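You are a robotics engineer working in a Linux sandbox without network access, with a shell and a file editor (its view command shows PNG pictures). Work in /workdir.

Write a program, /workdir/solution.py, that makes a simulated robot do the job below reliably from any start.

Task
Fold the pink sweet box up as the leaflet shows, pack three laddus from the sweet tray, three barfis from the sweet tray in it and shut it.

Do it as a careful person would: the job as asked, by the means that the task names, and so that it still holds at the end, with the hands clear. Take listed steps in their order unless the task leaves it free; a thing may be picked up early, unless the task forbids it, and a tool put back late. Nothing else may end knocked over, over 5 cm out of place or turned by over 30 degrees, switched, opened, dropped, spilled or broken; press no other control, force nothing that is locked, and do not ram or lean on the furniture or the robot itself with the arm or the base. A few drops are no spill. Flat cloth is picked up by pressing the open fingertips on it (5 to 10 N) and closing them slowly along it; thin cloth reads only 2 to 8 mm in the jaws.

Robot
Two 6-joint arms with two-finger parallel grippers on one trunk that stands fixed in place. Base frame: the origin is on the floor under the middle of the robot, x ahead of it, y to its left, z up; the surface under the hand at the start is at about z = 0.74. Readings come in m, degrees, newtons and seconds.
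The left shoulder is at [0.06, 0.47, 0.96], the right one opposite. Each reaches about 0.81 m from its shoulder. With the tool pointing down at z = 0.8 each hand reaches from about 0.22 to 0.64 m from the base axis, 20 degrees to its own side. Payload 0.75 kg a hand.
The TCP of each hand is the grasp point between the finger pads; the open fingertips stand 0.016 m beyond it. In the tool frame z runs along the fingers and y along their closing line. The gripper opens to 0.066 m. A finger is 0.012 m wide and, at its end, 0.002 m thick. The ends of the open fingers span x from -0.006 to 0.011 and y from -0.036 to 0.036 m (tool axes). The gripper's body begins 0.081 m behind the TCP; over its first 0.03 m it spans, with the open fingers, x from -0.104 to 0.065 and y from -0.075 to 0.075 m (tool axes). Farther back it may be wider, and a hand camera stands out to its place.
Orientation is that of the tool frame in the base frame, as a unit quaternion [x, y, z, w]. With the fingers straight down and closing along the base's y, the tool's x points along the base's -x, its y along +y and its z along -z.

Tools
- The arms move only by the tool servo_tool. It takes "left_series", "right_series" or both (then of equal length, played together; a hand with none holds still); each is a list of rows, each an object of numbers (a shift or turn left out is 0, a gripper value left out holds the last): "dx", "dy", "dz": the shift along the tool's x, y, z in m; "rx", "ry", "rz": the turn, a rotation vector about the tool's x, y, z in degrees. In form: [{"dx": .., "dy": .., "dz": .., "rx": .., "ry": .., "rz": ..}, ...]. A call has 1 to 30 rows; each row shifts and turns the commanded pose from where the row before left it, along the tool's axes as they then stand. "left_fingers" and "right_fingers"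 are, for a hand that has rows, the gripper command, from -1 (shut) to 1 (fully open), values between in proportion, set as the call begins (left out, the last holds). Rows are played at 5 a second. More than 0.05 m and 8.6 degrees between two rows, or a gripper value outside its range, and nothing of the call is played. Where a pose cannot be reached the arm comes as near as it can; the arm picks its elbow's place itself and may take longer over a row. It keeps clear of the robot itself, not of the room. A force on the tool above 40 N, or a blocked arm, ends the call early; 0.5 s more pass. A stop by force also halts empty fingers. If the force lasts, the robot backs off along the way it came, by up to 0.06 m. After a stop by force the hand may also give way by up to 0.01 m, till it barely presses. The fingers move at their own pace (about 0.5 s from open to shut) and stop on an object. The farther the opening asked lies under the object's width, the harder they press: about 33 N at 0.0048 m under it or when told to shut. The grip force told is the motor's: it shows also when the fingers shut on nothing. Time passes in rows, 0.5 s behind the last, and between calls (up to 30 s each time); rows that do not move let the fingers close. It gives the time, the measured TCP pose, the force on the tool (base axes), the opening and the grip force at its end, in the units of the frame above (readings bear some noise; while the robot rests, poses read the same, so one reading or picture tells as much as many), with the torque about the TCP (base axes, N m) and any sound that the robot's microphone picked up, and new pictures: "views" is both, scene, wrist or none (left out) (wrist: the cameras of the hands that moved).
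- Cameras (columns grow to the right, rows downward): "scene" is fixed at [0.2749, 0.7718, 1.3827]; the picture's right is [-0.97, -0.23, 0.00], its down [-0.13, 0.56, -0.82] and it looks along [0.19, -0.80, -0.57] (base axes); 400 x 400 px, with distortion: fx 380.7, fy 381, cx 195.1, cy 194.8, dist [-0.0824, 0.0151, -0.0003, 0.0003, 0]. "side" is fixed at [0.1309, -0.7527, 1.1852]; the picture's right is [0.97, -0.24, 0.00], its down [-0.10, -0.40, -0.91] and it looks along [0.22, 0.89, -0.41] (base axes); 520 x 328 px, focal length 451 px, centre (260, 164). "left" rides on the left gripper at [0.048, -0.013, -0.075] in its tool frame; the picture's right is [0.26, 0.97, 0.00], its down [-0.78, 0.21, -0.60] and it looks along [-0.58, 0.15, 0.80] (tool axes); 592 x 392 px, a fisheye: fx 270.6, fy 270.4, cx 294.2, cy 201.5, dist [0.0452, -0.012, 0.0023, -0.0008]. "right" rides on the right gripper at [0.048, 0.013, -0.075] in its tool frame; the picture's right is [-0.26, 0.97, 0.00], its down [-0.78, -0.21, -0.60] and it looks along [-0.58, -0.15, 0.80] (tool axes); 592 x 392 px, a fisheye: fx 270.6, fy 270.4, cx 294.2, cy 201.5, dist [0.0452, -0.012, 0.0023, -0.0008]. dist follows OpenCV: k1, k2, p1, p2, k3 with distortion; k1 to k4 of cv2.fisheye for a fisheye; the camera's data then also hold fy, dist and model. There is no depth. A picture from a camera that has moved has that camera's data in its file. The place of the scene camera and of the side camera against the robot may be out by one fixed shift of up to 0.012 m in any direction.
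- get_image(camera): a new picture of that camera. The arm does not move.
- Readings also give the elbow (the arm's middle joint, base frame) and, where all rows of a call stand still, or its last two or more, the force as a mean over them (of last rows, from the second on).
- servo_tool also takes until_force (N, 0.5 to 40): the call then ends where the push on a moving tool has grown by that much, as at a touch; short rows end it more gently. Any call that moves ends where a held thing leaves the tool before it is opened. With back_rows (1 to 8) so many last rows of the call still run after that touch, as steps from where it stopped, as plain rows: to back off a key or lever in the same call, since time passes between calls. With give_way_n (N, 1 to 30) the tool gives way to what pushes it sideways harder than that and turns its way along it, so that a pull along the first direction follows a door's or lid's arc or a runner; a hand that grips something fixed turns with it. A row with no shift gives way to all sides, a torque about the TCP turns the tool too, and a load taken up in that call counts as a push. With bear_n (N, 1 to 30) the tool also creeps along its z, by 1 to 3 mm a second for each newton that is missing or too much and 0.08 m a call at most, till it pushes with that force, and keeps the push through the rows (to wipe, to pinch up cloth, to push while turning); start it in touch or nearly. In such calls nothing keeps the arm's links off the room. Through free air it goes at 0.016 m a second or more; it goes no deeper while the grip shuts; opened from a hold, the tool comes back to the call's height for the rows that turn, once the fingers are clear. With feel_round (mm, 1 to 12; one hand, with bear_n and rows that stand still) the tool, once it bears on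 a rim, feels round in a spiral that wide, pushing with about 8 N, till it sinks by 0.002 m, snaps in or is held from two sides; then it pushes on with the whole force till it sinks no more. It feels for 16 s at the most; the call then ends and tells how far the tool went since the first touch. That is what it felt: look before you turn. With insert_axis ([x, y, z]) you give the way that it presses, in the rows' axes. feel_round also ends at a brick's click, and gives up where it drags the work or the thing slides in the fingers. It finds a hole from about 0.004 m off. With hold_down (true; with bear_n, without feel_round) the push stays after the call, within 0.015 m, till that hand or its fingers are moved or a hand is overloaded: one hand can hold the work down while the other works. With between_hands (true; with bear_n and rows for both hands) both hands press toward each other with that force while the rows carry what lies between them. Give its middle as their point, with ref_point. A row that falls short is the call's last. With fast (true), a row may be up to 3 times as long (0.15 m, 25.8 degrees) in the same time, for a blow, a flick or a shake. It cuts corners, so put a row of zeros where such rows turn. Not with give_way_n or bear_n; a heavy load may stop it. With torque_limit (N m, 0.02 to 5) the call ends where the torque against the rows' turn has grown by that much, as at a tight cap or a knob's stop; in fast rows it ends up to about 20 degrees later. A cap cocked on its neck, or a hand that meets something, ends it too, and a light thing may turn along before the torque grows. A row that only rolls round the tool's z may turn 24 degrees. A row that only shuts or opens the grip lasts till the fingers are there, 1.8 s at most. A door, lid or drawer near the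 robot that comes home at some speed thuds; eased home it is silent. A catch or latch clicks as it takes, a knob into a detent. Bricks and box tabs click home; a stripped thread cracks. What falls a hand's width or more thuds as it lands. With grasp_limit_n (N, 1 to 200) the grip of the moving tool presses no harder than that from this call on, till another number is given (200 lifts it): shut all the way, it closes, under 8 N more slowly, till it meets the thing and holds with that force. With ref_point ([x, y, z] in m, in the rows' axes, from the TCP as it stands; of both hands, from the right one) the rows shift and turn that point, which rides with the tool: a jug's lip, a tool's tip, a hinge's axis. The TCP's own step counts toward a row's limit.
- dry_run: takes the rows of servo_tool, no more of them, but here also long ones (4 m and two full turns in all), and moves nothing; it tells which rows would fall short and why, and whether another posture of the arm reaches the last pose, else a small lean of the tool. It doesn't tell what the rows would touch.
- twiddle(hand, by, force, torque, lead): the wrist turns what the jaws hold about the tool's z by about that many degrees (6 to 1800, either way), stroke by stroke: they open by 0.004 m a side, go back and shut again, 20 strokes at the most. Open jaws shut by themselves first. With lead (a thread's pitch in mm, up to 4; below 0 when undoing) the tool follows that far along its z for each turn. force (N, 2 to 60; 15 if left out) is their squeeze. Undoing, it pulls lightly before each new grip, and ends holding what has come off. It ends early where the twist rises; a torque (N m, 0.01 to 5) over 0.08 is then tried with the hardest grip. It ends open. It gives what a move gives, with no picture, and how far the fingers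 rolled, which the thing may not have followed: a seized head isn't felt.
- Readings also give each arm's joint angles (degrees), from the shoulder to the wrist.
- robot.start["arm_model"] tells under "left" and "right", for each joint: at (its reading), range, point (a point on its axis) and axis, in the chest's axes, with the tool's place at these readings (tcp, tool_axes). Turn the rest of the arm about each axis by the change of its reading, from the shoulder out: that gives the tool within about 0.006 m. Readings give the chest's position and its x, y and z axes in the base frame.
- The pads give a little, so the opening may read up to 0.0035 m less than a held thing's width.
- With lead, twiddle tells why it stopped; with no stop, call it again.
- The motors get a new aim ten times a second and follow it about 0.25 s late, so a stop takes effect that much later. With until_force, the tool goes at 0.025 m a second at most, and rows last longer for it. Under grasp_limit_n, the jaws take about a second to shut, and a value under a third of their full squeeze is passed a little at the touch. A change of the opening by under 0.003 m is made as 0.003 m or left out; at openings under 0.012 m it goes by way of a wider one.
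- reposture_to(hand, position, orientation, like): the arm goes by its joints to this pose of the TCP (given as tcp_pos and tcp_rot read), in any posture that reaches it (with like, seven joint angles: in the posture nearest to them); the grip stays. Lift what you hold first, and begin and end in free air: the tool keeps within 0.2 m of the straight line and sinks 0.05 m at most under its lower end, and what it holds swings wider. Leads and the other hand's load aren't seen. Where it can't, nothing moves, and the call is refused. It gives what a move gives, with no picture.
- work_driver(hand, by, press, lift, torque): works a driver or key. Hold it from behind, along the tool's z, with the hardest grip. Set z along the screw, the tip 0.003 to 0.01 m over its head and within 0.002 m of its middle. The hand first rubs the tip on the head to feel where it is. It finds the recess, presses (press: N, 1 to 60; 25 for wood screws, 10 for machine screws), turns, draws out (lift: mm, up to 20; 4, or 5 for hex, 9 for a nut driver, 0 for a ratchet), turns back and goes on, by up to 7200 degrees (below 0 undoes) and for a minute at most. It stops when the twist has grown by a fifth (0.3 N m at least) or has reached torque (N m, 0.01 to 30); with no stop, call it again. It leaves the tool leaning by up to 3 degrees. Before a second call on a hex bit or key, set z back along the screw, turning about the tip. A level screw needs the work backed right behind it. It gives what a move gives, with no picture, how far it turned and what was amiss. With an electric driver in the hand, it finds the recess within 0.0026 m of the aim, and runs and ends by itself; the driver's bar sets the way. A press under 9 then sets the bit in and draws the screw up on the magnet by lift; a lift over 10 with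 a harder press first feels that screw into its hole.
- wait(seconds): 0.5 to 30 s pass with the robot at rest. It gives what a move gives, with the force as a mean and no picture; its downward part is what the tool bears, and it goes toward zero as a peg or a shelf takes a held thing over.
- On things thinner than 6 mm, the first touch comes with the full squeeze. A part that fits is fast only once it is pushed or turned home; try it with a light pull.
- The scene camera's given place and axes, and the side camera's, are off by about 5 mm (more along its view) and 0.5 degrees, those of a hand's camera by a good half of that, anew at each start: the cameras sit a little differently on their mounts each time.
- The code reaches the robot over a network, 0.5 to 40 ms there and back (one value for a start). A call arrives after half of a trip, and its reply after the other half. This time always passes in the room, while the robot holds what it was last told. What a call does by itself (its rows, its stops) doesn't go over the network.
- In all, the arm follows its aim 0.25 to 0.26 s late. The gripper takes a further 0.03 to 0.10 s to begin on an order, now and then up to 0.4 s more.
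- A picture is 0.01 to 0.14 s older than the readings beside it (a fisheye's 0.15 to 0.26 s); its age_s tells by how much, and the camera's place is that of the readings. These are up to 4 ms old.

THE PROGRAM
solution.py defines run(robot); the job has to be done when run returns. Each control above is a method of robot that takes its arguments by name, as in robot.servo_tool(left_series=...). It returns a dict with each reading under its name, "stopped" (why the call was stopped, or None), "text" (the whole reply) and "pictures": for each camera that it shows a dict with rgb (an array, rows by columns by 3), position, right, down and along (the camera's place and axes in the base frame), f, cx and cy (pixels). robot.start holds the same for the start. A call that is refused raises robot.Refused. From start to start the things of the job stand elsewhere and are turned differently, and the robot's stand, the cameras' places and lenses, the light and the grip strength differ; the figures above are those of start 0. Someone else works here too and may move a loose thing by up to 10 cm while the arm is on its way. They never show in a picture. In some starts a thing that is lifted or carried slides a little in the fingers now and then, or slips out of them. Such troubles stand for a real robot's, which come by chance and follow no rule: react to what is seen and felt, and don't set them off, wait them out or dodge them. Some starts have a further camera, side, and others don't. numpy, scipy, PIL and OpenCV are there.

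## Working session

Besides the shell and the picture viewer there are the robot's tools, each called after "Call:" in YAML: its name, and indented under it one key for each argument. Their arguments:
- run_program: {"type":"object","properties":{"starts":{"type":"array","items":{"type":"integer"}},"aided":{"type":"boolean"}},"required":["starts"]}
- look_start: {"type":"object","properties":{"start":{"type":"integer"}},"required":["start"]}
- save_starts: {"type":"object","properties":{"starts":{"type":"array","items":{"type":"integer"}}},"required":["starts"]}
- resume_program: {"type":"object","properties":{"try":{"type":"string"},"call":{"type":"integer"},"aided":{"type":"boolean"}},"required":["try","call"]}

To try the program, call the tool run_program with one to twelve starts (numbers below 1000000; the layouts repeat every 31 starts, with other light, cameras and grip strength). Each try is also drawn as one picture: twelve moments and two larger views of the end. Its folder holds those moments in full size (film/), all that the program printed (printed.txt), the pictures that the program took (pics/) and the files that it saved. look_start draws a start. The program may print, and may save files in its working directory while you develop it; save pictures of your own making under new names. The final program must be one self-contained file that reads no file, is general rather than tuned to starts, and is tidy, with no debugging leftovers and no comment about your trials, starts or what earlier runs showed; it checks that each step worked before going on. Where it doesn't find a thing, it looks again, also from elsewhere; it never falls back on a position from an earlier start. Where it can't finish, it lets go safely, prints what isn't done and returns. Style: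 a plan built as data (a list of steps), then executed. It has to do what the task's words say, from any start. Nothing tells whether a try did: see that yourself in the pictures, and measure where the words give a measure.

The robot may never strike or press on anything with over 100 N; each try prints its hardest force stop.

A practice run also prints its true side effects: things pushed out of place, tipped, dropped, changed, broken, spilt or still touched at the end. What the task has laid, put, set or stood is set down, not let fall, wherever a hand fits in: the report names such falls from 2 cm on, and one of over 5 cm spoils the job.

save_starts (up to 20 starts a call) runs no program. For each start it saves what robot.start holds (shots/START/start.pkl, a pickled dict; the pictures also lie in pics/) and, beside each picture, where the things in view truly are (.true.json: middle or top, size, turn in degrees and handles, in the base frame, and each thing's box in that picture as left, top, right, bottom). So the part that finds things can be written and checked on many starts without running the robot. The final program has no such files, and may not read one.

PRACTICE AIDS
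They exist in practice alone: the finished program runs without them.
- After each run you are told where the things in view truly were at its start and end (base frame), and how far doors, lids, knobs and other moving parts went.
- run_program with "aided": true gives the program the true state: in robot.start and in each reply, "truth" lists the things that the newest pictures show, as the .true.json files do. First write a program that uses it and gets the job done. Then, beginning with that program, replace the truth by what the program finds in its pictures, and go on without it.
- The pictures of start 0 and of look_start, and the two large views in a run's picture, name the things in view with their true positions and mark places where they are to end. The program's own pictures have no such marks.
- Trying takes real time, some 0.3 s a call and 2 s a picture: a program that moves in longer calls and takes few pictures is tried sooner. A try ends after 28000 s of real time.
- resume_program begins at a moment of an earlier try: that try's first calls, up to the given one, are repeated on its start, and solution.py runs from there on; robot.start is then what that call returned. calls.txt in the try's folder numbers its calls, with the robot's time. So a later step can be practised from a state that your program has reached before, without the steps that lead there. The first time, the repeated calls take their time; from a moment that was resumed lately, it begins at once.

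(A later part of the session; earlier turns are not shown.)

```bash
cd /workdir && cat src/j_plan.py && cat src/f_looking.py
```

```text
# -------------------------------------------------------------------------------------- the plan

# Where the box has to lie for each stage, so that both arms reach it.
SIDES_SITE = on_table(0.343, 0.10, -90)
CREASE_SITE = on_table(0.334, 0.113, -18)
FRONT_SITE = on_table(0.338, 0.115, -21)
WALL_SITE = on_table(0.39, 0.05, -26)
LID_SITE = on_table(0.31, 0.08, -90)
PACKING_SITE = on_table(0.33, 0.05, 5)
TRIES = 4

# A step brings the box to its site, acts, measures the creases that are then in doubt, and checks.
Step = namedtuple('Step', 'name site action arguments check doubts', defaults=((),))


def folding(name, site, action, arguments, wanted, doubts=()):
    """A step after which each crease in `wanted` must be folded between (least, most)."""
    def check(job):
        return all(least <= job.angles[crease] <= most for crease, (least, most) in wanted.items())

    alone = [{crease: (-50 if 'ear' in crease else 0, 110)} for crease in wanted
             if not any(crease in doubt for doubt in doubts)]
    return Step(name, site, action, arguments, check, (*alone, *doubts))


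def surveyed(rounds):
    return lambda job: len({sighting.round for sighting in job.sightings}) >= rounds


def holds(kind, count):
    return lambda job: count_packed(job, kind) >= count


def side_step(side, *arguments):
    return folding(f'fold up the {side} side', SIDES_SITE, fold_side, (side, *arguments),
                   {f'{side} side': (62, 100)},
                   [{f'{side} {end} ear': (-30, 0)} for end in ('front', 'back')])


def ear_step(side, end, *arguments):
    return folding(f'fold in the {side} {end} ear', SIDES_SITE, fold_ear, (side, end, *arguments),
                   {f'{side} {end} ear': (68, 110)}, [{f'{side} side': (50, 100)}])


ROLL_STAGES = [{'front': (10, 90), 'top': (0, 80), 'inner': (0, 100)},
               {'front': (10, 55), 'top': (0, 60), 'inner': (0, 20)}]
LID_STAGES = [{'back': (35, 88), 'lid': (30, 93), 'tuck': (45, 87)},
              {'back': (30, 88)}, {'lid': (25, 93)}, {'tuck': (25, 87)}]
BACK_EARS = [{f'{side} back ear': (30, 110)} for side in SIGN]
TRAY_BACK = Step('put the tray back', None, put_tray_back, (), tray_is_home)
PLAN = [
    Step('find the blank', None, survey, (), surveyed(1)),
    Step('put the tray aside', None, put_tray_aside, (), tray_is_aside),
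    Step('lay the blank ready', SIDES_SITE, survey, (), surveyed(2)),
    side_step('left', (45, 0), (-90, 28, 0)),
    side_step('right', (-52, 0), (-90, -26, 0)),
    ear_step('right', 'front', (-39, 49), (-83, -22, 2), (15, 15), (15, 1), 84, 38),
    ear_step('right', 'back', (-38, -33), (-40, -22, 2), (23, -4), (28, 2), 72, 34),
    ear_step('left', 'front', (40, 25), (-150, 21, 8), (-14, 14), (-14, 4), 83, 38),
    ear_step('left', 'back', (40, -21), (-140, 16, -9), (-15, -1), (-23, 10), 66, 34),
    *(folding(f'square the {side} side', SIDES_SITE, square_side, (side,),
              {f'{side} side': (77, 100)}) for side in SIGN),
    folding('crease the front wall', CREASE_SITE, crease_front, (), {'front': (9, 60)}),
    Step('fold up the front wall and roll it in', FRONT_SITE, fold_front, (WALL_SITE,),
         front_is_locked, ROLL_STAGES + BACK_EARS),
    folding('fold up the back wall', WALL_SITE, fold_back, (),
            {'back': (28, 70)}, [{'lid': (0, 45)}, *BACK_EARS]),
    folding("fold the lid's flaps", LID_SITE, fold_flaps, (),
            {'left wing': (80, 120), 'right wing': (80, 120), 'tuck': (30, 90)},
            [{'back': (25, 70)}, {'lid': (20, 70)}]),
    *(Step(f'pack {kind} number {count}', PACKING_SITE, pack, (kind,), holds(kind, count))
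      for kind in KINDS for count in (1, 2, 3)),
    folding('shut the box', PACKING_SITE, shut_lid, (),
            {'back': (78, 110), 'lid': (82, 120), 'tuck': (45, 120)}, LID_STAGES),
    TRAY_BACK,
]


def stand_back(job):
    """Lets go of everything and draws both hands up out of the work."""
    for hand in job.hands.values():
        for _ in range(2):
            try:
                hand.move([hand.pose()] * 2, push=[NO_PUSH] * 2)
                if hand.pose()[2, 3] < 0.2:
                    opening = hand.reading('opening')
                    wider = np.clip(opening + 0.012, 0.05, WIDE_OPEN)
                    hand.let_go(wider if opening > 0.0008 else 0, 0.06)
                break
            except (Trouble, job.robot.Refused):
                continue


def attempt(job, action, *arguments):
    """Runs an action; on trouble the hands stand back and the trouble is returned."""
    try:
        action(job, *arguments)
    except (Trouble, job.robot.Refused, ValueError, LookupError) as trouble:
        stand_back(job)
        return trouble
    return None


def perform(job, step):
    if step.site is not None:
        bring(job, step.site)
    step.action(job, *step.arguments)


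def verify(job, step, troubled):
    if job.sightings and (step.doubts or troubled):
        inspect(job, step.doubts)
    if not step.check(job):
        raise Trouble('it does not look right afterwards')


def carry_out(job, step):
    """Tries a step till its check holds; returns what stood in the way, or None."""
    for _ in range(TRIES):
        trouble = attempt(job, perform, step)
        fault = attempt(job, verify, step, trouble is not None)
        if fault is None:
            return None
    return trouble or fault


def run(robot):
    job = Job(robot)
    for index, step in enumerate(PLAN):
        trouble = carry_out(job, step)
        if trouble is not None:
            undone = PLAN[index:]
            if step is not TRAY_BACK and carry_out(job, TRAY_BACK) is None:
                undone.remove(TRAY_BACK)
            print(f'Could not {step.name}: {trouble}.')
            print('Not done:', '; '.join(later.name for later in undone))
            return
    print('The box is folded, packed and shut.')
# --------------------------------------------------------------------------------------- looking

# The direction, in tool axes, in which a hand's camera sees best past the fingers.
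CLEAR_SIGHT = unit([-0.40, 0, 0.92])
CAMERA_PLACE = np.array([0.048, 0, -0.075])
WORK_MIDDLE = np.array([0.35, 0.10, 0.77])

# Places of the left and the right camera: from which the box is watched, and out of the way.
WATCH_POSTS = (((0.28, 0.31, 1.03), (0.28, -0.15, 1.03)),
               ((0.25, 0.21, 1.10), (0.25, -0.04, 1.10)),
               ((0.36, 0.36, 1.06), (0.36, -0.12, 1.06)))
PARKING_POST = ((0.30, 0.42, 1.07), (0.30, -0.29, 1.07))

# Places of a hand's camera, and headings, from which the flat blank is sighted.
SURVEY_POSTS = {
    'left': (((0.24, 0.14, 1.08), 0), ((0.42, 0.30, 1.02), -110), ((0.33, 0.02, 1.00), 50),
             ((0.44, 0.14, 0.99), 100), ((0.30, 0.30, 0.97), -50)),
    'right': (((0.25, 0.00, 1.08), 10), ((0.44, -0.06, 1.04), 100), ((0.32, 0.05, 0.98), -30),
              ((0.34, -0.14, 1.00), 70), ((0.40, 0.03, 1.00), 140)),
}
OFFSET_SPREAD = np.radians([2, 1.5, 1.5, 4, 2, 4])
MOUNT_SPREAD = np.repeat([0.003, 0.3], 3)
POSE_NOISE = np.repeat([0.0007, 0.15], 3)
Sighting = namedtuple('Sighting', 'hand joints mount camera weights round')


def aimed(eye, target, heading):
    """The pose of a hand whose camera is at `eye` and sees the target, its fingers toward `heading`."""
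    away = -np.array([cos(heading), sin(heading), 0])
    axes = tool_axes(np.subtract(target, eye), away) @ tool_axes(CLEAR_SIGHT, X).T
    return at(axes, np.asarray(eye), CAMERA_PLACE)


def to_post(job, hand, post):
    pose = aimed(post[hand.name == 'right'], WORK_MIDDLE, 0)
    return Move(hand.by_joints(job.local(pose)), WIDE_OPEN)


def park(job, hand):
    job.play({hand: to_post(job, hand, PARKING_POST)}, free=True)


def watch(job, post=WATCH_POSTS[0]):
    hands = job.hands.values()
    job.play({hand: to_post(job, hand, post) for hand in hands}, free=True, look=True)
    for hand in hands:
        hand.watching = True
    return [hand.view() for hand in hands]


def level(pose):
    return on_table(*pose[:2, 3], yaw_of(pose))


def merit(fit):
    return fit.matched * fit.support


def inspect(job, doubts=()):
    """Takes both hands clear and finds the box, and the angles of the creases that are in doubt."""
    for post in WATCH_POSTS:
        views = watch(job, post)
        fit = fit_box(views, level(job.box), job.angles, doubts)
        if not is_good(fit):
            poses = search_box(views, job.angles)
            fit = max([fit, *(fit_box(views, pose, job.angles, doubts) for pose in poses)], key=merit)
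        if is_good(fit):
            job.box, job.angles = fit.pose, fit.angles
            return
    raise Trouble('the box is not to be seen')


def sight_box(job, hand):
    """Makes sure where the box is, from the picture that this hand has just taken near it."""
    views = [hand.view()]
    fit, rival = (fit_edges(views, BOX, pose, job.angles, loose_creases(job.angles),
                            (16, 10, 6, 4, 3), (0.005, 1.5))
                  for pose in (job.box, *fit_area(views, BOX, job.angles, [job.box], 0.008)))
    if merit(rival) > 1.15 * merit(fit):
        fit = rival
    if is_good(fit, 0.45) and is_near(fit.pose, job.box, 0.012, 6):
        job.box = fit.pose
    elif not any(each.is_busy() for each in job.hands.values()):
        raise Trouble('the box is not where it was')


def approach(job, hand, pose, opening):
    """Takes a hand to a pose and looks from there; the other one, if it is idle, makes way."""
    moves = {other: to_post(job, other, PARKING_POST)
             for other in job.hands.values() if other.watching and other is not hand}
    job.play({**moves, hand: Move(hand.by_joints(pose), opening)}, free=True, look=True)


def hover(job, hand, pose, opening):
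    """Takes a hand to a pose near the box, as the box is seen from there."""
    approach(job, hand, pose, opening)
    sight_box(job, hand)
    if not is_near(hand.goal(), pose, 0.004, 2):
        hand.through([pose], free=True, look=True)


def find_blank(job):
    """Finds the flat blank roughly, with cameras that are not yet calibrated."""
    for post in (None, *WATCH_POSTS):
        pictures = job.reply.get('pictures', {}).values()
        views = watch(job, post) if post else [View(one, camera_pose(one)) for one in pictures]
        fits = [fit_camera(view, pose) for view in views for pose in search_box([view], FLAT)]
        fits = [fit for fit in fits if is_good(fit) and fit.matched >= 80]
        if fits:
            job.box = max(fits, key=merit).pose
            return
    raise Trouble('the blank is not to be seen')


def sight_blank(job, hand, number):
    """Pictures of the blank from several postures, each with the camera's pose in the box's frame."""
    sightings, middle = [], put(job.box, BLANK_MIDDLE)
    for eye, heading in SURVEY_POSTS[hand.name]:
        poses = [aimed(eye, middle, heading + turn) for turn in (0, 25, -25, 50, -50)]
        for pose in [pose for pose in poses if room(hand.name, [pose]) > 0][:1]:
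            approach(job, hand, job.local(pose), WIDE_OPEN)
            fit = fit_camera(hand.view(), job.box)
            if is_good(fit) and fit.matched >= 60:
                spread = 4 * np.linalg.inv(fit.information)[3:, 3:] + np.diag(POSE_NOISE ** 2)
                sightings.append(Sighting(hand.name, hand.joints() - hand.offsets, hand.told_mount(),
                                          inverse(fit.pose) @ fit.cameras[0],
                                          np.linalg.cholesky(np.linalg.inv(spread)).T, number))
    park(job, hand)
    return sightings


def solve_arms(sightings, box):
    """Joint offsets and camera mounts that fit all sightings, the box's last pose, and the misfit."""
    rounds = sightings[-1].round + 1

    def state(x):
        arms = {name: (part[:6] * OFFSET_SPREAD, frame(rotation(part[9:] * MOUNT_SPREAD[3:]),
                                                       part[6:9] * MOUNT_SPREAD[:3]))
                for name, part in zip(SIGN, x[:24].reshape(2, 12))}
        return arms, [on_table(*place) for place in x[24:].reshape(rounds, 3) * [MM, MM, 1]]

    def misses(x):
        arms, boxes = state(x)
        return np.concatenate([x[:24]] + [
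            one.weights @ gap(boxes[one.round] @ one.camera, tool_pose(
                one.hand, one.joints + arms[one.hand][0]) @ one.mount @ arms[one.hand][1])
            for one in sightings])

    places = np.tile([*box[:2, 3] / MM, yaw_of(box)], (rounds, 1))
    for one in sightings:
        seen = tool_pose(one.hand, one.joints) @ one.mount @ inverse(one.camera)
        places[one.round] = *seen[:2, 3] / MM, yaw_of(seen)
    rough = least_squares(misses, np.r_[np.zeros(24), places.ravel()])
    fine = least_squares(misses, rough.x, loss='soft_l1', f_scale=2)
    arms, boxes = state(fine.x)
    return arms, boxes[-1], np.sqrt(np.mean(fine.fun[24:] ** 2))


def survey(job):
    """Calibrates both arms on the flat blank, which must have lain still meanwhile."""
    number = job.sightings[-1].round + 1 if job.sightings else 0
    if not job.sightings:
        find_blank(job)
    park(job, job.right)
    new = [sight_blank(job, hand, number) for hand in job.hands.values()]
    if min(map(len, new)) < 3:
        raise Trouble('the blank was not seen often enough')
    sightings = job.sightings + new[0] + new[1]
    arms, box, misfit = solve_arms(sightings, job.box)
    if misfit > 2.5:
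        raise Trouble('the pictures of the blank do not agree')
    job.sightings, job.box = sightings, box
    for name, hand in job.hands.items():
        hand.aim = hand.aim - hand.offsets + arms[name][0]
        hand.offsets, hand.mount = arms[name]
```

```bash
cd /workdir && cat src/d_vision.py
```

```text
# ---------------------------------------------------------------------------------------- seeing

WORK_AREA = grid((0.14, 0.62), (-0.46, 0.52), (0, 0), step=0.005)[::2]
Edges = namedtuple('Edges', 'panel point pixel normal outline')
Fit = namedtuple('Fit', 'pose angles cameras information matched support')


def sample(image, pixels):
    pixels = pixels.astype(np.float32)
    return cv2.remap(image, pixels[..., 0], pixels[..., 1], cv2.INTER_LINEAR)


def camera_pose(picture):
    left, _, right = np.linalg.svd(np.c_[picture['right'], picture['down'], picture['along']])
    return frame(left @ right, picture['position'])


class View:
    """A picture, the pose of its camera, and what each pixel seems to show."""

    def __init__(self, picture, pose, fingers=()):
        self.lens, self.pose, self.fingers = picture, pose, fingers
        free = np.ones(picture['rgb'].shape[:2], np.float32)
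        for finger in fingers:
            cv2.fillConvexPoly(free, cv2.convexHull(np.int32(self.pixels(finger))), 0)
        colours = cv2.GaussianBlur(picture['rgb'].astype(np.float32), (0, 0), 0.8)
        self.logs = np.log(colours + 12)
        red, green, blue = np.moveaxis(self.logs, -1, 0)
        pink, warm, light = red + blue - 2 * green, red - blue, colours.sum(-1)
        wood = (warm > 0.3) & (np.abs(pink) < 0.14) & (light > 90)
        wood_warm, wood_light = 0.58, 250
        if wood.sum() > 500:
            wood &= warm > np.percentile(warm[wood], 92) - 0.22
            wood_warm, wood_light = np.median(warm[wood]), np.median(light[wood])
        card = free * ramp(pink, 0.12, 0.2) * ramp(light, 55, 85)
        sweet = free * ramp(-pink, 0.22, 0.32) * ramp(light, 70, 110)
        laddu = sweet * ramp(warm - wood_warm, 0, 0.15)
        other = free * (1 - card) * (1 - sweet)
        table = other * ramp(warm - wood_warm, -0.28, -0.16) * ramp(light, 50, 80)
        pale = (other - table) * ramp(light / wood_light, 1.2, 1.5)
        background = table + cv2.morphologyEx(pale, cv2.MORPH_OPEN, np.ones((9, 9)))
        known = card + sweet + table + pale
        self.shows = {'card': card, 'tray': pale + sweet, 'laddu': laddu, 'barfi': sweet - laddu}
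        self.around = {'card': background, 'tray': table + card,
                       'laddu': known - laddu, 'barfi': known - sweet + laddu}
        self.near = {colour: cv2.dilate(self.shows[colour], np.ones((7, 7)))
                     for colour in ('card', 'tray')}
        self.votes = {colour: (self.shows[colour] - self.around[colour])[::2, ::2].copy()
                      for colour in self.shows}
        # The floor and the leaflet are pale too: only what stands out counts for the tray.
        self.votes['tray'] -= np.maximum(cv2.blur(self.votes['tray'], (61, 61)), 0)

    def pixels(self, points, camera=None):
        x, y, z = put(inverse(self.pose if camera is None else camera), points).T
        lens, k = self.lens, self.lens.get('dist')
        if lens.get('model') == 'fisheye':
            radius = np.hypot(x, y) + 1e-12
            angle = np.arctan2(radius, z)
            gain = angle / radius * np.polyval([*k[::-1], 1], np.minimum(angle, 1.5) ** 2)
            u, v = x * gain, y * gain
        else:
            u, v = x / np.maximum(z, 0.01), y / np.maximum(z, 0.01)
            if k is not None:
                gain = np.polyval([k[4], k[1], k[0], 1], np.minimum(u * u + v * v, 1))
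                u, v = u * gain, v * gain
        return np.c_[lens['f'] * u + lens['cx'], lens.get('fy', lens['f']) * v + lens['cy']]

    def cover(self, colour, outlines):
        """Pixels of this colour, less those of the background, inside these outlines."""
        votes = self.votes[colour]
        mask = np.zeros(votes.shape, np.uint8)
        for outline in outlines:
            cv2.fillPoly(mask, [np.int32(outline * 8)], 1, shift=4)
        return 4 * cv2.mean(votes, mask)[0] * cv2.countNonZero(mask)

    def cover_shape(self, colour, pose, rims):
        pixels = self.pixels(put(pose, np.concatenate(rims)))
        return self.cover(colour, np.split(pixels, np.cumsum([len(rim) for rim in rims])[:-1]))

    def outline(self, sweet):
        pixels = self.pixels(put(sweet.pose, KINDS[sweet.kind].hull))
        return cv2.convexHull(pixels.astype(np.float32))

    def places(self, colour, height):
        """The places of the work area, at this height over the table, that show this colour."""
        points = WORK_AREA + UP * (TABLE + height)
        return points[sample(self.shows[colour], self.pixels(points)[None])[0] > 0.5]

    def edges(self, shape, pose, angles, camera):
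        """The points where a panel should stand out from what lies behind it."""
        frames = {name: pose @ part for name, part in shape.frames(angles).items()}
        stack, eye = np.array(list(frames.values()))[shape.edge_panel], camera[:3, 3]
        axes, face = stack[:, :3, :3], stack[:, :3, 2]
        points = np.einsum('nij,nj->ni', axes, shape.edge_points) + stack[:, :3, 3]
        outward = np.einsum('nij,nj->ni', axes, shape.edge_normals)
        along = np.cross(face, outward)
        across = unit(np.cross(points - eye, along))
        across *= np.sign((across * outward).sum(1))[:, None]
        skin = np.sign((across * face).sum(1))[:, None] * shape.thickness / 2
        points = points + face * skin

        def nearest(offset, margin=0.0):
            depths = shape.depths(frames, eye, points + across * offset, margin)
            depths[shape.edge_panel, np.arange(len(points))] = np.inf
            return depths.min(0)

        behind = np.minimum(nearest(0.002), nearest(0.005))
        pixel = self.pixels(points, camera)
        normal = unit(self.pixels(points + along * MM, camera) - pixel)[:, ::-1] * [1, -1]
        normal *= np.sign((normal * (self.pixels(points + across * MM, camera) - pixel)).sum(1))[:, None]
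        framed = ((pixel > 3) & (pixel < np.array(self.logs.shape[1::-1]) - 4)).all(1)
        keep = framed & (behind > 0.006) & (nearest(0, 0.0015) > -0.004)
        return Edges(shape.edge_panel[keep], (shape.edge_points + UP * skin)[keep], pixel[keep],
                     normal[keep], np.isinf(behind[keep]))

    def match(self, colour, edges, reach):
        """For each edge point: how far off the picture's edge is, how clear, and if it is in sight."""
        if not len(edges.pixel):
            return np.zeros((3, 0))
        offsets = np.arange(-reach, reach + 1.0)

        def profile(image, shift):
            return sample(image, edges.pixel[:, None] + edges.normal[:, None] * (offsets + shift)[:, None])

        before, change, after = (length(profile(self.logs, shift + 1) - profile(self.logs, shift - 1))
                                 for shift in (-1, 0, 1))
        near, around = self.near[colour], self.around[colour]
        beyond = np.where(edges.outline[:, None], profile(around, 3), profile(near, 6))
        clear = (profile(near, -5) * (1 - profile(around, -3)) * beyond * ramp(change, 0.04, 0.3)
                 * (change >= before) * (change > after))
        best = np.arange(len(clear)), (clear * np.exp(-0.7 * (offsets / reach) ** 2)).argmax(1)
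        peak = (after - before) / (2 * (2 * change - before - after) + 1e-6)
        sight = np.minimum(profile(near + around, -6), profile(near + around, 6))[:, reach]
        return offsets[best[1]] + np.clip(peak[best], -1, 1), clear[best], sight > 0.5


def climb(score, start, steps, rounds):
    """Pattern search for the greatest score; returns it and its place."""
    best, steps = np.array(start, float), np.diag(steps)
    value = score(best)
    for _ in range(rounds):
        while True:
            trials = best + np.r_[steps, -steps]
            values = [score(trial) for trial in trials]
            if max(values) <= value:
                break
            best, value = trials[np.argmax(values)], max(values)
        steps = steps / 2
    return value, best


def fit_area(views, shape, angles, guesses, stride):
    """The poses, each near a guess, in which the shape best covers its colour; the best first."""
    rims = shape.rims(angles)
    middle = np.concatenate(rims).mean(0) * [1, 1, 0]

    def pose(place):
        return on_table(*place) @ frame(origin=-middle)

    def score(place):
        return sum(view.cover_shape(shape.colour, pose(place), rims) for view in views)

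    results = [climb(score, (*put(guess, middle)[:2], yaw_of(guess)), (stride, stride, 400 * stride), 4)
               for guess in guesses]
    poses = []
    for _, place in sorted(results, key=lambda result: -result[0]):
        if not any(is_near(pose(place), other, 0.02, 12) for other in poses):
            poses.append(pose(place))
    return poses


def search_box(views, angles):
    """The likeliest poses of the box in the whole work area."""
    places = np.concatenate([view.places('card', 0.01) for view in views])
    if len(places) < 40:
        return []
    middle = BOX.points(np.eye(4), angles).mean(0) * [1, 1, 0]
    guesses = [on_table(*np.median(places, axis=0)[:2], yaw) @ frame(origin=-middle)
               for yaw in range(0, 360, 30)]
    return fit_area(views, BOX, angles, guesses, 0.02)[:3]


def likeness(views, shape, pose, angles):
    """How well the pictures show the shape like this, by its area and by its edges."""
    total = 0
    for view in views:
        _, clear, sight = view.match(shape.colour, view.edges(shape, pose, angles, view.pose), 3)
        total += view.cover_shape(shape.colour, pose, shape.rims(angles)) + 30 * (clear - 0.45)[sight].sum()
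    return total


def fit_edges(views, shape, pose, angles, spreads, reaches, pose_spread=(0.01, 4),
              camera_spread=(0.001, 0.25)):
    """Lays the shape's edges on those in the pictures; the spreads tell how far each part may give."""
    scale = np.r_[np.repeat(pose_spread, (2, 1)), list(spreads.values()),
                  np.tile(np.repeat(camera_spread, 3), len(views))]

    def state(x):
        place, turns, errors = np.split(x * scale, [3, 3 + len(spreads)])
        return (shifted(pose @ frame(rotation(UP * place[2])), (*place[:2], 0)),
                {**angles, **{name: angles[name] + turn for name, turn in zip(spreads, turns)}},
                [frame(rotation(error[3:]) @ view.pose[:3, :3], view.pose[:3, 3] + error[:3])
                 for view, error in zip(views, errors.reshape(-1, 6))])

    def across(x, all_edges):
        moved, turned, cameras = state(x)
        frames, out = moved @ np.array(list(shape.frames(turned).values())), []
        for view, camera, edges in zip(views, cameras, all_edges):
            stack = frames[edges.panel]
            points = np.einsum('nij,nj->ni', stack[:, :3, :3], edges.point) + stack[:, :3, 3]
            out.append((view.pixels(points, camera) * edges.normal).sum(1))
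        return np.concatenate(out)

    x, prior = np.zeros(len(scale)), np.eye(len(scale))
    for reach in reaches:
        moved, turned, cameras = state(x)
        all_edges = [view.edges(shape, moved, turned, camera) for view, camera in zip(views, cameras)]
        offset, clear, sight = np.concatenate(
            [view.match(shape.colour, edges, reach) for view, edges in zip(views, all_edges)], axis=1)
        outline = np.concatenate([edges.outline for edges in all_edges])
        here = across(x, all_edges)
        slopes = np.array([across(x + 0.01 * step, all_edges) - here for step in prior]).T / 0.01
        change = np.zeros(len(x))
        for _ in range(4):
            miss = offset - slopes @ change
            weight = clear * np.where(outline, 0.4, 0.1) / (1 + (miss / max(reach / 4, 1)) ** 2)
            information = slopes.T @ (slopes * weight[:, None]) + prior
            change = np.linalg.solve(information, slopes.T @ (weight * offset) - x)
        x = x + change
    matched = (clear > 0.3) & (np.abs(miss) < 2.5) & (sight > 0)
    return Fit(*state(x), information / np.outer(scale, scale), matched.sum(),
               matched[outline].sum() / max(sight[outline].sum(), 1))


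def loose_creases(angles):
    return {name: 2 for name, angle in angles.items() if angle}


def fit_box(views, pose, angles, doubts):
    """The box near `pose`. Each doubt gives (least, most) for creases that open and shut together."""
    angles, doubtful = dict(angles), [name for doubt in doubts for name in doubt]
    spreads = {**loose_creases(angles), **dict.fromkeys(doubtful, 12)}
    pose = fit_area(views, BOX, angles, [pose], 0.008)[0]
    for _ in range(2 if doubts else 1):
        if doubts:
            pose = fit_edges(views, BOX, pose, angles, spreads, (10, 6, 4)).pose
        for doubt in doubts:
            least, most = np.array(list(doubt.values()), float).T
            trials = [{**angles, **dict(zip(doubt, values))}
                      for values in np.linspace(least, most, int((most - least).max() / 5) + 1)]
            angles = max([angles, *trials], key=lambda trial: likeness(views, BOX, pose, trial))
        fit = fit_edges(views, BOX, pose, angles, spreads, (10, 6, 4, 3))
        pose = fit.pose
        angles.update({name: fit.angles[name] for name in doubtful})
    return fit._replace(angles=angles)


def fit_camera(view, guess):
    """Where the camera truly is, as the flat blank near `guess` tells."""
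    pose = fit_area([view], BOX, FLAT, [guess], 0.016)[0]
    return fit_edges([view], BOX, pose, FLAT, {}, (24, 16, 10, 6, 4, 3), (1e-5, 1e-3), (0.02, 4))


def is_good(fit, support=0.55):
    return fit.matched >= 20 and fit.support >= support


def fit_tray(view, guess):
    """The tray near `guess`, or round the sweets on it, or wherever it is; None if it is not seen."""
    sweets = np.r_[view.places('laddu', 0.02), view.places('barfi', 0.02)]
    middles = [sweets.mean(0)[:2]] if len(sweets) else []
    middles += list(product((0.35, 0.47), (-0.3, -0.18, -0.06)))
    everywhere = [on_table(*middle, yaw) for middle in middles for yaw in (0, 60, 120)]
    for guesses in ([] if guess is None else [[guess]]) + [everywhere[:3], everywhere]:
        pose = fit_area([view], TRAY, {}, guesses, 0.016)[0]
        fit = fit_edges([view], TRAY, pose, {}, {}, (14, 8, 5, 3))
        if is_good(fit):
            return fit.pose
    return None


def fit_sweet(view, kind, place):
    """The sweet of this kind near `place`, and the share of its outline that its colour fills."""
    def sweet(x):
        return Sweet(kind, shifted(on_table(*x), UP * TRAY_FLOOR))

    def score(x):
        return view.cover(kind, [view.outline(sweet(x))])

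    turns, turn_step = ((0, 30, 60), 16) if kind == 'barfi' else ((0,), 0)
    value, best = max((climb(score, (*place[:2], yaw), (0.006, 0.006, turn_step), 5) for yaw in turns),
                      key=lambda result: result[0])
    return sweet(best), value / max(cv2.contourArea(view.outline(sweet(best))), 1)


def find_sweets(view, kind):
    places, found = view.places(kind, TRAY_FLOOR + KINDS[kind].height / 2), []
    while len(places) >= 12:
        crowd = cKDTree(places).query_ball_point(places, 0.016, return_length=True)
        if crowd.max() < 12:
            break
        start = places[crowd.argmax()]
        sweet, share = fit_sweet(view, kind, start)
        if share > 0.35 and all(length(gap(sweet.pose, other.pose)[:2]) > 0.025 for other in found):
            found.append(sweet)
        places = places[length(places - start) > 0.026]
    return found
```

```bash
cd /workdir && cat src/a_geometry.py src/b_arm.py src/e_motion.py
```

```text
"""Folds the pink sweet box, packs three laddus and three barfis in it and shuts it.

Lengths are in metres and angles in degrees, but joint angles are in radians and places on the
blank in millimetres. The box's frame lies on the table under the middle of its base, with X to
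the right and Y toward the lid. Poses are 4 x 4 matrices.
"""
import re
from collections import namedtuple
from itertools import product

import cv2
import numpy as np
from scipy.optimize import least_squares
from scipy.spatial import cKDTree
from scipy.spatial.transform import Rotation

MM = 0.001
X, Y, UP = np.eye(3)
NO_PUSH = np.zeros(3)
TABLE = 0.74


class Trouble(Exception):
    """A step cannot go on as planned."""


# ------------------------------------------------------------------------------------- geometry

def sin(degrees):
    return np.sin(np.radians(degrees))


def cos(degrees):
    return np.cos(np.radians(degrees))


def mm(*values):
    return np.array(values, float) * MM


def length(vectors):
    return np.linalg.norm(vectors, axis=-1)


def unit(vectors):
    vectors = np.asarray(vectors, float)
    return vectors / (length(vectors)[..., None] + 1e-12)


def ramp(value, low, high):
    return np.clip((value - low) / (high - low), 0, 1)


def wrap(degrees, period=360):
    return (degrees + period / 2) % period - period / 2


def rotation(vector):
    """The rotation matrix of a rotation vector in degrees."""
    return cv2.Rodrigues(np.radians(vector, dtype=float))[0]


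def frame(axes=np.eye(3), origin=(0, 0, 0)):
    pose = np.eye(4)
    pose[:3, :3], pose[:3, 3] = axes, origin
    return pose


def inverse(pose):
    return frame(pose[:3, :3].T, -pose[:3, :3].T @ pose[:3, 3])


def put(pose, points):
    return np.asarray(points, float) @ pose[:3, :3].T + pose[:3, 3]


def at(axes, place, point):
    """The pose with these axes that has its own `point` at `place`."""
    return frame(axes, place - axes @ point)


def shifted(pose, shift):
    return frame(origin=shift) @ pose


def about(centre, axis, degrees):
    return at(rotation(axis * degrees), centre, centre)


def on_table(x, y, yaw):
    return frame(rotation(UP * yaw), (x, y, TABLE))


def yaw_of(pose):
    return np.degrees(np.arctan2(pose[1, 0], pose[0, 0]))


def gap(start, end):
    """The shift and the rotation vector that lead from one pose to another."""
    turn = cv2.Rodrigues(end[:3, :3] @ start[:3, :3].T)[0].ravel()
    return np.r_[end[:3, 3] - start[:3, 3], np.degrees(turn)]


def is_near(pose, other, distance, degrees):
    step = gap(pose, other)
    return length(step[:3]) <= distance and length(step[3:]) <= degrees


def line(start, end, step, turn_step, point=np.zeros(3)):
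    """Poses after `start` up to `end`, on which `point` goes straight."""
    first, last, turn = put(start, point), put(end, point), gap(start, end)[3:]
    count = max(1, int(np.ceil(max(length(last - first) / step, length(turn) / turn_step))))
    return [at(rotation(turn * part) @ start[:3, :3], first + (last - first) * part, point)
            for part in np.arange(1, count + 1) / count]


def tool_axes(z, x):
    z = unit(z)
    x = unit(x - z * (z @ x))
    return np.c_[x, np.cross(z, x), z]


def leaning(spin, lean_x=0, lean_y=0):
    """Axes of a hand whose x runs at `spin` from X and which leans so far toward X and Y."""
    slope = np.tan(np.radians([lean_x, lean_y]))
    return tool_axes(-np.r_[slope, 1], np.array([cos(spin), sin(spin), 0]))


def grid(*spans, step):
    """Points that fill a block; each span is (low, high)."""
    ticks = [np.linspace(low, high, int((high - low) / step) + 2) for low, high in spans]
    return np.array(list(product(*ticks)))
# -------------------------------------------------------------------------------------- the arms

SHOULDER = {'left': np.array([0.06, 0.47, 0.96]), 'right': np.array([0.06, -0.47, 0.96])}
JOINT_AXES = (UP, Y, Y, UP, Y, UP)
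LINKS = np.array([[0, 0, 0], [0.0595, 0, 0.3], [0, 0, 0.2], [0, 0, 0.1], [0, 0, 0.105],
                  [0, 0, 0.095]])
UPPER_ARM, FOREARM, HAND = np.hypot(0.0595, 0.3), 0.3, 0.2
ELBOW_SET = np.arctan2(0.0595, 0.3)
JOINT_LOW = np.radians([-170, -102, 26, -167, 15, -167])
JOINT_HIGH = np.radians([170, 68, 175, 167, 116, 167])
MOTOR_LOW = np.radians([-174, -103, 22, -174, -104, -174])
MOTOR_HIGH = np.radians([174, 69.5, 177, 174, 125, 174])
DEAD_BAND = np.radians([0.05, 0.72, 0.40, 0.18, 0.2, 0.18])
STIFFNESS = np.array([68, 350, 380, 60, 90, 10.0])
SAG_PER_TORQUE = np.radians([0, 0.17, 0.08, 0.65, 0.8, 0])
LINK_MASSES = np.array([0, 0.8, 0.35, 0.4, 0.1, 0.7])
WIDE_OPEN = 0.066

# What the hands keep clear of: the robot's platform and the leaflet that leans at the far side.
PLATFORM_EDGE, PLATFORM_TOP = 0.18, 0.835
LEAFLET_FOOT, LEAFLET_LEAN = 0.625, 20
HAND_BODY = np.r_[grid((-0.045, 0.03), (-0.075, 0.075), (-0.12, -0.081), step=0.02),
                  grid((-0.125, -0.045), (-0.025, 0.025), (-0.15, -0.087), step=0.02),
                  grid((0.03, 0.065), (-0.03, 0.03), (-0.11, -0.07), step=0.02),
                  grid((-0.035, 0.035), (-0.04, 0.04), (-0.22, -0.12), step=0.03),
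                  grid((-0.015, 0.015), (-0.02, 0.02), (-0.08, -0.01), step=0.03)]


def chain(arm, joints):
    """The tool's pose, and each joint's axis and place."""
    axes, place, joint_axes, places = np.eye(3), SHOULDER[arm], [], []
    for axis, link, angle in zip(JOINT_AXES, LINKS, np.degrees(joints)):
        joint_axes.append(axes @ axis)
        places.append(place)
        axes = axes @ rotation(axis * angle)
        place = place + axes @ link
    return frame(axes, place), np.array(joint_axes), np.array(places)


def tool_pose(arm, joints):
    return chain(arm, joints)[0]


def joints_for(arm, pose):
    wrist = pose[:3, 3] - HAND * pose[:3, 2] - SHOULDER[arm]
    waist = np.arctan2(wrist[1], wrist[0])
    bend = np.arccos(np.clip((wrist @ wrist - UPPER_ARM ** 2 - FOREARM ** 2)
                             / (2 * UPPER_ARM * FOREARM), -1, 1))
    shoulder = (np.arctan2(length(wrist[:2]), wrist[2]) - ELBOW_SET
                - np.arctan2(FOREARM * np.sin(bend), UPPER_ARM + FOREARM * np.cos(bend)))
    elbow = bend + ELBOW_SET
    forearm = rotation(UP * np.degrees(waist)) @ rotation(Y * np.degrees(shoulder + elbow))
    rest = forearm.T @ pose[:3, :3]
    return np.array([waist, shoulder, elbow, np.arctan2(rest[1, 2], rest[0, 2]),
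                     np.arccos(np.clip(rest[2, 2], -1, 1)), np.arctan2(rest[2, 1], -rest[2, 0])])


def sag(arm, joints):
    """How far the joints give under the arm's own weight."""
    pose, axes, places = chain(arm, joints)
    middles = np.r_[(places[:-1] + places[1:]) / 2, [put(pose, [-0.01, 0, -0.11])]]
    weights = np.outer(LINK_MASSES, -9.81 * UP)
    torques = [np.cross(middles[j:] - places[j], weights[j:]).sum(0) @ axes[j] for j in range(6)]
    return SAG_PER_TORQUE * torques


def joint_path(arm, start, end):
    """Tool poses, a row apart, on the straight way between two postures."""
    count = 1
    while True:
        poses = [tool_pose(arm, joints) for joints in np.linspace(start, end, count + 1)]
        steps = np.array([gap(*pair) for pair in zip(poses, poses[1:])])
        excess = max(length(steps[:, :3]).max() / 0.035, length(steps[:, 3:]).max() / 7.5,
                     np.degrees(np.abs(end - start).max()) / count / 12)
        if excess <= 1:
            return poses[1:]
        count = int(np.ceil(count * excess))


def room(arm, poses):
    """What a path leaves to spare at joints and obstacles: the least of degrees and millimetres."""
    joints = np.array([joints_for(arm, pose) for pose in poses])
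    jump = np.abs(np.diff(joints, axis=0)).max(initial=0)
    x, _, z = np.concatenate([put(pose, HAND_BODY) for pose in poses]).T
    platform = np.maximum(x - PLATFORM_EDGE, z - PLATFORM_TOP).min()
    leaflet = ((LEAFLET_FOOT - x) * cos(LEAFLET_LEAN) + (z - TABLE) * sin(LEAFLET_LEAN)).min()
    spare = min((joints - JOINT_LOW).min(), (JOINT_HIGH - joints).min(), np.pi / 2 - jump)
    return min(np.degrees(spare), min(platform, leaflet) / MM - 12)


def arms_apart(left_pose, right_pose):
    """The least distance between the two hands and forearms."""
    clouds = []
    for arm, pose in (('left', left_pose), ('right', right_pose)):
        places = chain(arm, joints_for(arm, pose))[2]
        girth = 0.035 * np.r_[np.eye(3), -np.eye(3)]
        forearm = np.linspace(places[2], places[4], 12)[:, None] + girth
        clouds.append(np.r_[put(pose, HAND_BODY), forearm.reshape(-1, 3)])
    return cKDTree(clouds[0]).query(clouds[1])[0].min()


def tip(finger=0, opening=0.0):
    """The end of the finger on the tool's -y or +y side, or the middle between both (0)."""
    return np.array([0.0035, finger * opening / 2, 0.014])


def low_corner(axes, finger=0, opening=0.0):
    """The point of a fingertip that meets a level surface first."""
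    return tip(finger, opening) + X * np.clip(-30 * axes[2, 0], -1, 1) * 0.004


def finger_thickness(height):
    return 0.003 + 0.39 * height


def finger_surface(finger, opening):
    height = np.arange(0, 0.075, 0.002)
    edges = (-0.0015 - 0.40 * height, 0.0035 - 0.06 * height, 0.0085 + 0.28 * height)
    faces = (0 * height, finger_thickness(height))
    return np.concatenate([np.c_[x, finger * (opening / 2 + y), 0.014 - height]
                           for x, y in product(edges, faces)])
# ---------------------------------------------------------------------------------------- moving

ROWS_PER_CALL = 30
FULL_GRIP = 200
DOWN = leaning(180)
OPEN_HAND = np.r_[HAND_BODY, finger_surface(-1, WIDE_OPEN)[::3], finger_surface(1, WIDE_OPEN)[::3]]
Move = namedtuple('Move', 'path opening push', defaults=(None, None))


def as_rows(commands):
    steps = [gap(np.eye(4), inverse(start) @ end) for start, end in zip(commands, commands[1:])]
    return [dict(zip(('dx', 'dy', 'dz', 'rx', 'ry', 'rz'), map(float, step))) for step in steps]


def harmless_stop(reply, holding):
    """The row after which a call ended for no reason that matters; None if it ran to its end."""
    for name, why in reply.items():
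        if 'out of reach' in name:
            short = re.search(r'row (\d+).*take that pose.*by ([\d.]+) m and ([\d.]+) deg', why)
            if not short or float(short[2]) > 0.004 or float(short[3]) > 6:
                raise Trouble('a pose is out of reach')
            return int(short[1])
    if reply['stopped']:
        loose = re.search(r'row (\d+).*held thing', reply['stopped'])
        if holding or not loose:
            raise Trouble(reply['stopped'])
        return int(loose[1])
    return None


class Hand:
    """One arm. The poses and forces that it takes and gives are in the box's frame."""

    def __init__(self, job, name):
        self.job, self.name, self.sign = job, name, SIGN[name]
        self.offsets, self.mount = np.zeros(6), np.eye(4)
        self.point, self.bias, self.watching = tip(), np.zeros(6), False
        self.settle()

    def settle(self):
        """Aims at where the arm is now, with no push."""
        read = joints_for(self.name, self.read_pose())
        self.command = tool_pose(self.name, read - sag(self.name, read))
        self.aim, self.push = read + self.offsets, NO_PUSH
        self.lead, self.give = np.zeros((2, 6))

    def renew(self, command):
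        """Gives the robot a commanded pose outright, since a stop makes it drop both arms' ones."""
        self.job.call('reposture_to', hand=self.name, position=command[:3, 3].tolist(),
                      orientation=Rotation.from_matrix(command[:3, :3]).as_quat().tolist(),
                      like=list(self.reading('joint angles')))

    def start_afresh(self):
        """Drops any push; returns whether the robot's commanded pose is known exactly now."""
        self.settle()
        try:
            self.renew(self.command)
        except self.job.robot.Refused:
            self.command = self.read_pose()
            return False
        return True

    def reading(self, name):
        return self.job.reply[f'{self.name}_{name}']

    def read_pose(self):
        axes = Rotation.from_quat(self.reading('tcp_rot')).as_matrix()
        return frame(axes, self.reading('tcp_pos'))

    def joints(self):
        return joints_for(self.name, self.read_pose()) + self.offsets

    def pose(self):
        return self.job.local(tool_pose(self.name, self.joints()))

    def goal(self):
        return self.job.local(tool_pose(self.name, self.aim))

    def miss(self):
        return put(self.pose(), self.point) - put(self.goal(), self.point)

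    def at(self, axes, place):
        return at(axes, place, self.point)

    def told_mount(self):
        return inverse(self.read_pose()) @ camera_pose(self.job.reply['pictures'][self.name])

    def view(self):
        tool, picture = tool_pose(self.name, self.joints()), self.job.reply['pictures'][self.name]
        fingers = [put(tool, finger_surface(finger, self.reading('opening'))) for finger in (-1, 1)]
        return View(picture, tool @ self.told_mount() @ self.mount, fingers)

    def pushes(self, move):
        """The force for each pose of a move; a single force is built up along the way."""
        last = self.push @ self.job.box[:3, :3]
        push = last if move.push is None else np.asarray(move.push, float)
        return push if push.ndim == 2 else np.linspace(last, push, len(move.path) + 1)[1:]

    def commands(self, path, pushes):
        """Poses that lead the soft joints by what their sag, their friction and the push take."""
        commands = [self.command]
        for pose, push in zip(path, pushes):
            pose, self.push = self.job.box @ pose, self.job.box[:3, :3] @ push
            joints = joints_for(self.name, pose)
            _, axes, places = chain(self.name, joints)
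            give = (np.cross(put(pose, self.point) - places, self.push) * axes).sum(1) / STIFFNESS
            self.lead = np.clip(self.lead + 8 * (joints - self.aim) + 3 * (give - self.give),
                                -DEAD_BAND, DEAD_BAND)
            self.aim, self.give = joints, give
            asked = joints - self.offsets + self.lead + self.bias + give - sag(self.name, joints)
            asked = np.clip(asked, MOTOR_LOW, MOTOR_HIGH)
            commands += line(commands[-1], tool_pose(self.name, asked), 0.045, 8.2)
        self.command, self.watching = commands[-1], False
        return commands

    def straight(self, poses, step=0.01):
        path = [self.goal()]
        for pose in poses:
            path += line(path[-1], pose, step, 6, self.point)
        return path[1:]

    def by_joints(self, pose):
        """A way to the pose on which the joints turn evenly; it goes round the box if need be."""
        job, start, ways = self.job, self.goal(), []
        detours = [(np.zeros(3), UP * 0.05, UP * 0.1, -end[:3, 2] * 0.07) for end in (start, pose)]
        for out, into in sorted(product(*detours), key=lambda shifts: length(shifts).sum()):
            stops = [shifted(start, out)] * int(out.any()) + [shifted(pose, into)] * int(into.any())
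            if stops and room(self.name, [job.box @ stop for stop in stops]) < 0:
                continue
            joints = [joints_for(self.name, job.box @ stop) for stop in (start, *stops, pose)]
            path = [job.local(step) for leg in zip(joints, joints[1:])
                    for step in joint_path(self.name, *leg)]
            gaps = BOX.distances(job.angles, np.array([put(step, OPEN_HAND)
                                                       for step in (start, *path)])).min(1)
            ways.append((gaps.min() - min(gaps[0], gaps[-1], 0.03), path))
            if ways[-1][0] > -0.003:
                break
        return max(ways, key=lambda way: way[0])[1]

    def move(self, path, opening=None, push=None, **options):
        self.job.play({self: Move(path, opening, push)}, **options)

    def through(self, poses, step=0.01, **options):
        self.move(self.straight(poses, step), **options)

    def swing(self, pose, **options):
        self.move(self.by_joints(pose), free=True, **options)

    def stay(self, rows, **options):
        self.move([self.goal()] * rows, **options)

    def rise(self, height):
        if length(self.push) > 8:
            self.stay(2, push=NO_PUSH)
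        self.through([shifted(self.goal(), UP * height)], 0.02, push=NO_PUSH)

    def let_go(self, opening, back):
        """Opens the fingers and draws them back along their length."""
        self.stay(2, opening=opening, push=NO_PUSH)
        self.through([self.goal() @ frame(origin=-UP * back)], 0.02)

    def grip(self, least, most):
        self.stay(4, opening=0, grasp_limit_n=FULL_GRIP)
        self.check_hold(least, most)

    def is_busy(self):
        """Whether the hand presses on the box or pinches it."""
        pinches = self.reading('grip_force') > 8 and self.reading('opening') > 0.001
        return pinches or length(self.push) > 8

    def check_hold(self, least, most=WIDE_OPEN):
        if not least <= self.reading('opening') <= most:
            raise Trouble(f'the {self.name} hand does not hold what it should')


class Job:
    """The robot, and what is known of the things on the table."""

    def __init__(self, robot):
        self.robot, self.reply = robot, robot.start
        self.box, self.angles = on_table(0, 0, 0), dict(FLAT)
        self.tray = self.tray_home = None
        self.packed, self.sightings, self.sounds, self.in_step = [], [], '', False
        self.hands = {name: Hand(self, name) for name in SIGN}
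        self.left, self.right = self.hands.values()

    def local(self, pose):
        return inverse(self.box) @ pose

    def panel(self, name, **angles):
        return BOX.frames({**self.angles, **angles})[name]

    def call(self, control, **arguments):
        self.reply = getattr(self.robot, control)(**arguments)
        self.sounds += str(self.reply.get('heard') or '')

    def wait(self, seconds):
        self.call('wait', seconds=seconds)

    def play(self, moves, free=False, look=False, holding=False, **options):
        """Plays the moves of one or both hands together.

        free: they end in free air, so that what they miss by can be made up for from now on.
        look: the hands come to rest and take pictures. holding: a lost hold is trouble.
        """
        in_step = self.in_step or all([hand.start_afresh() for hand in self.hands.values()])
        self.in_step = False
        series = {hand: hand.commands(move.path, hand.pushes(move)) for hand, move in moves.items()}
        count, done = max(map(len, series.values())) - 1 + (2 if look else 0), 0
        for hand, move in moves.items():
            series[hand] += [hand.command] * (count + 1 - len(series[hand]))
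            if move.opening is not None:
                fingers = np.clip(2 * move.opening / WIDE_OPEN - 1, -1, 1)
                options[f'{hand.name}_fingers'] = float(fingers)
        while done < count:
            last = min(done + ROWS_PER_CALL, count)
            rows = {f'{hand.name}_series': as_rows(series[hand][done:last + 1]) for hand in moves}
            views = {'views': 'wrist'} if look and last == count else {}
            self.call('servo_tool', **rows, **views, **options)
            row = harmless_stop(self.reply, holding)
            if row is not None:
                last = done + max(row, 1)
                for hand in self.hands.values():
                    hand.renew(series[hand][last] if hand in series else hand.command)
            done = last
        if look and row is not None:
            self.call('servo_tool', views='wrist',
                      **{f'{hand.name}_series': as_rows([hand.command] * 3) for hand in moves})
        self.in_step = in_step
        for hand in moves if free else ():
            hand.bias = np.clip(hand.bias + 0.5 * (hand.aim - hand.joints()), -0.03, 0.03)
```

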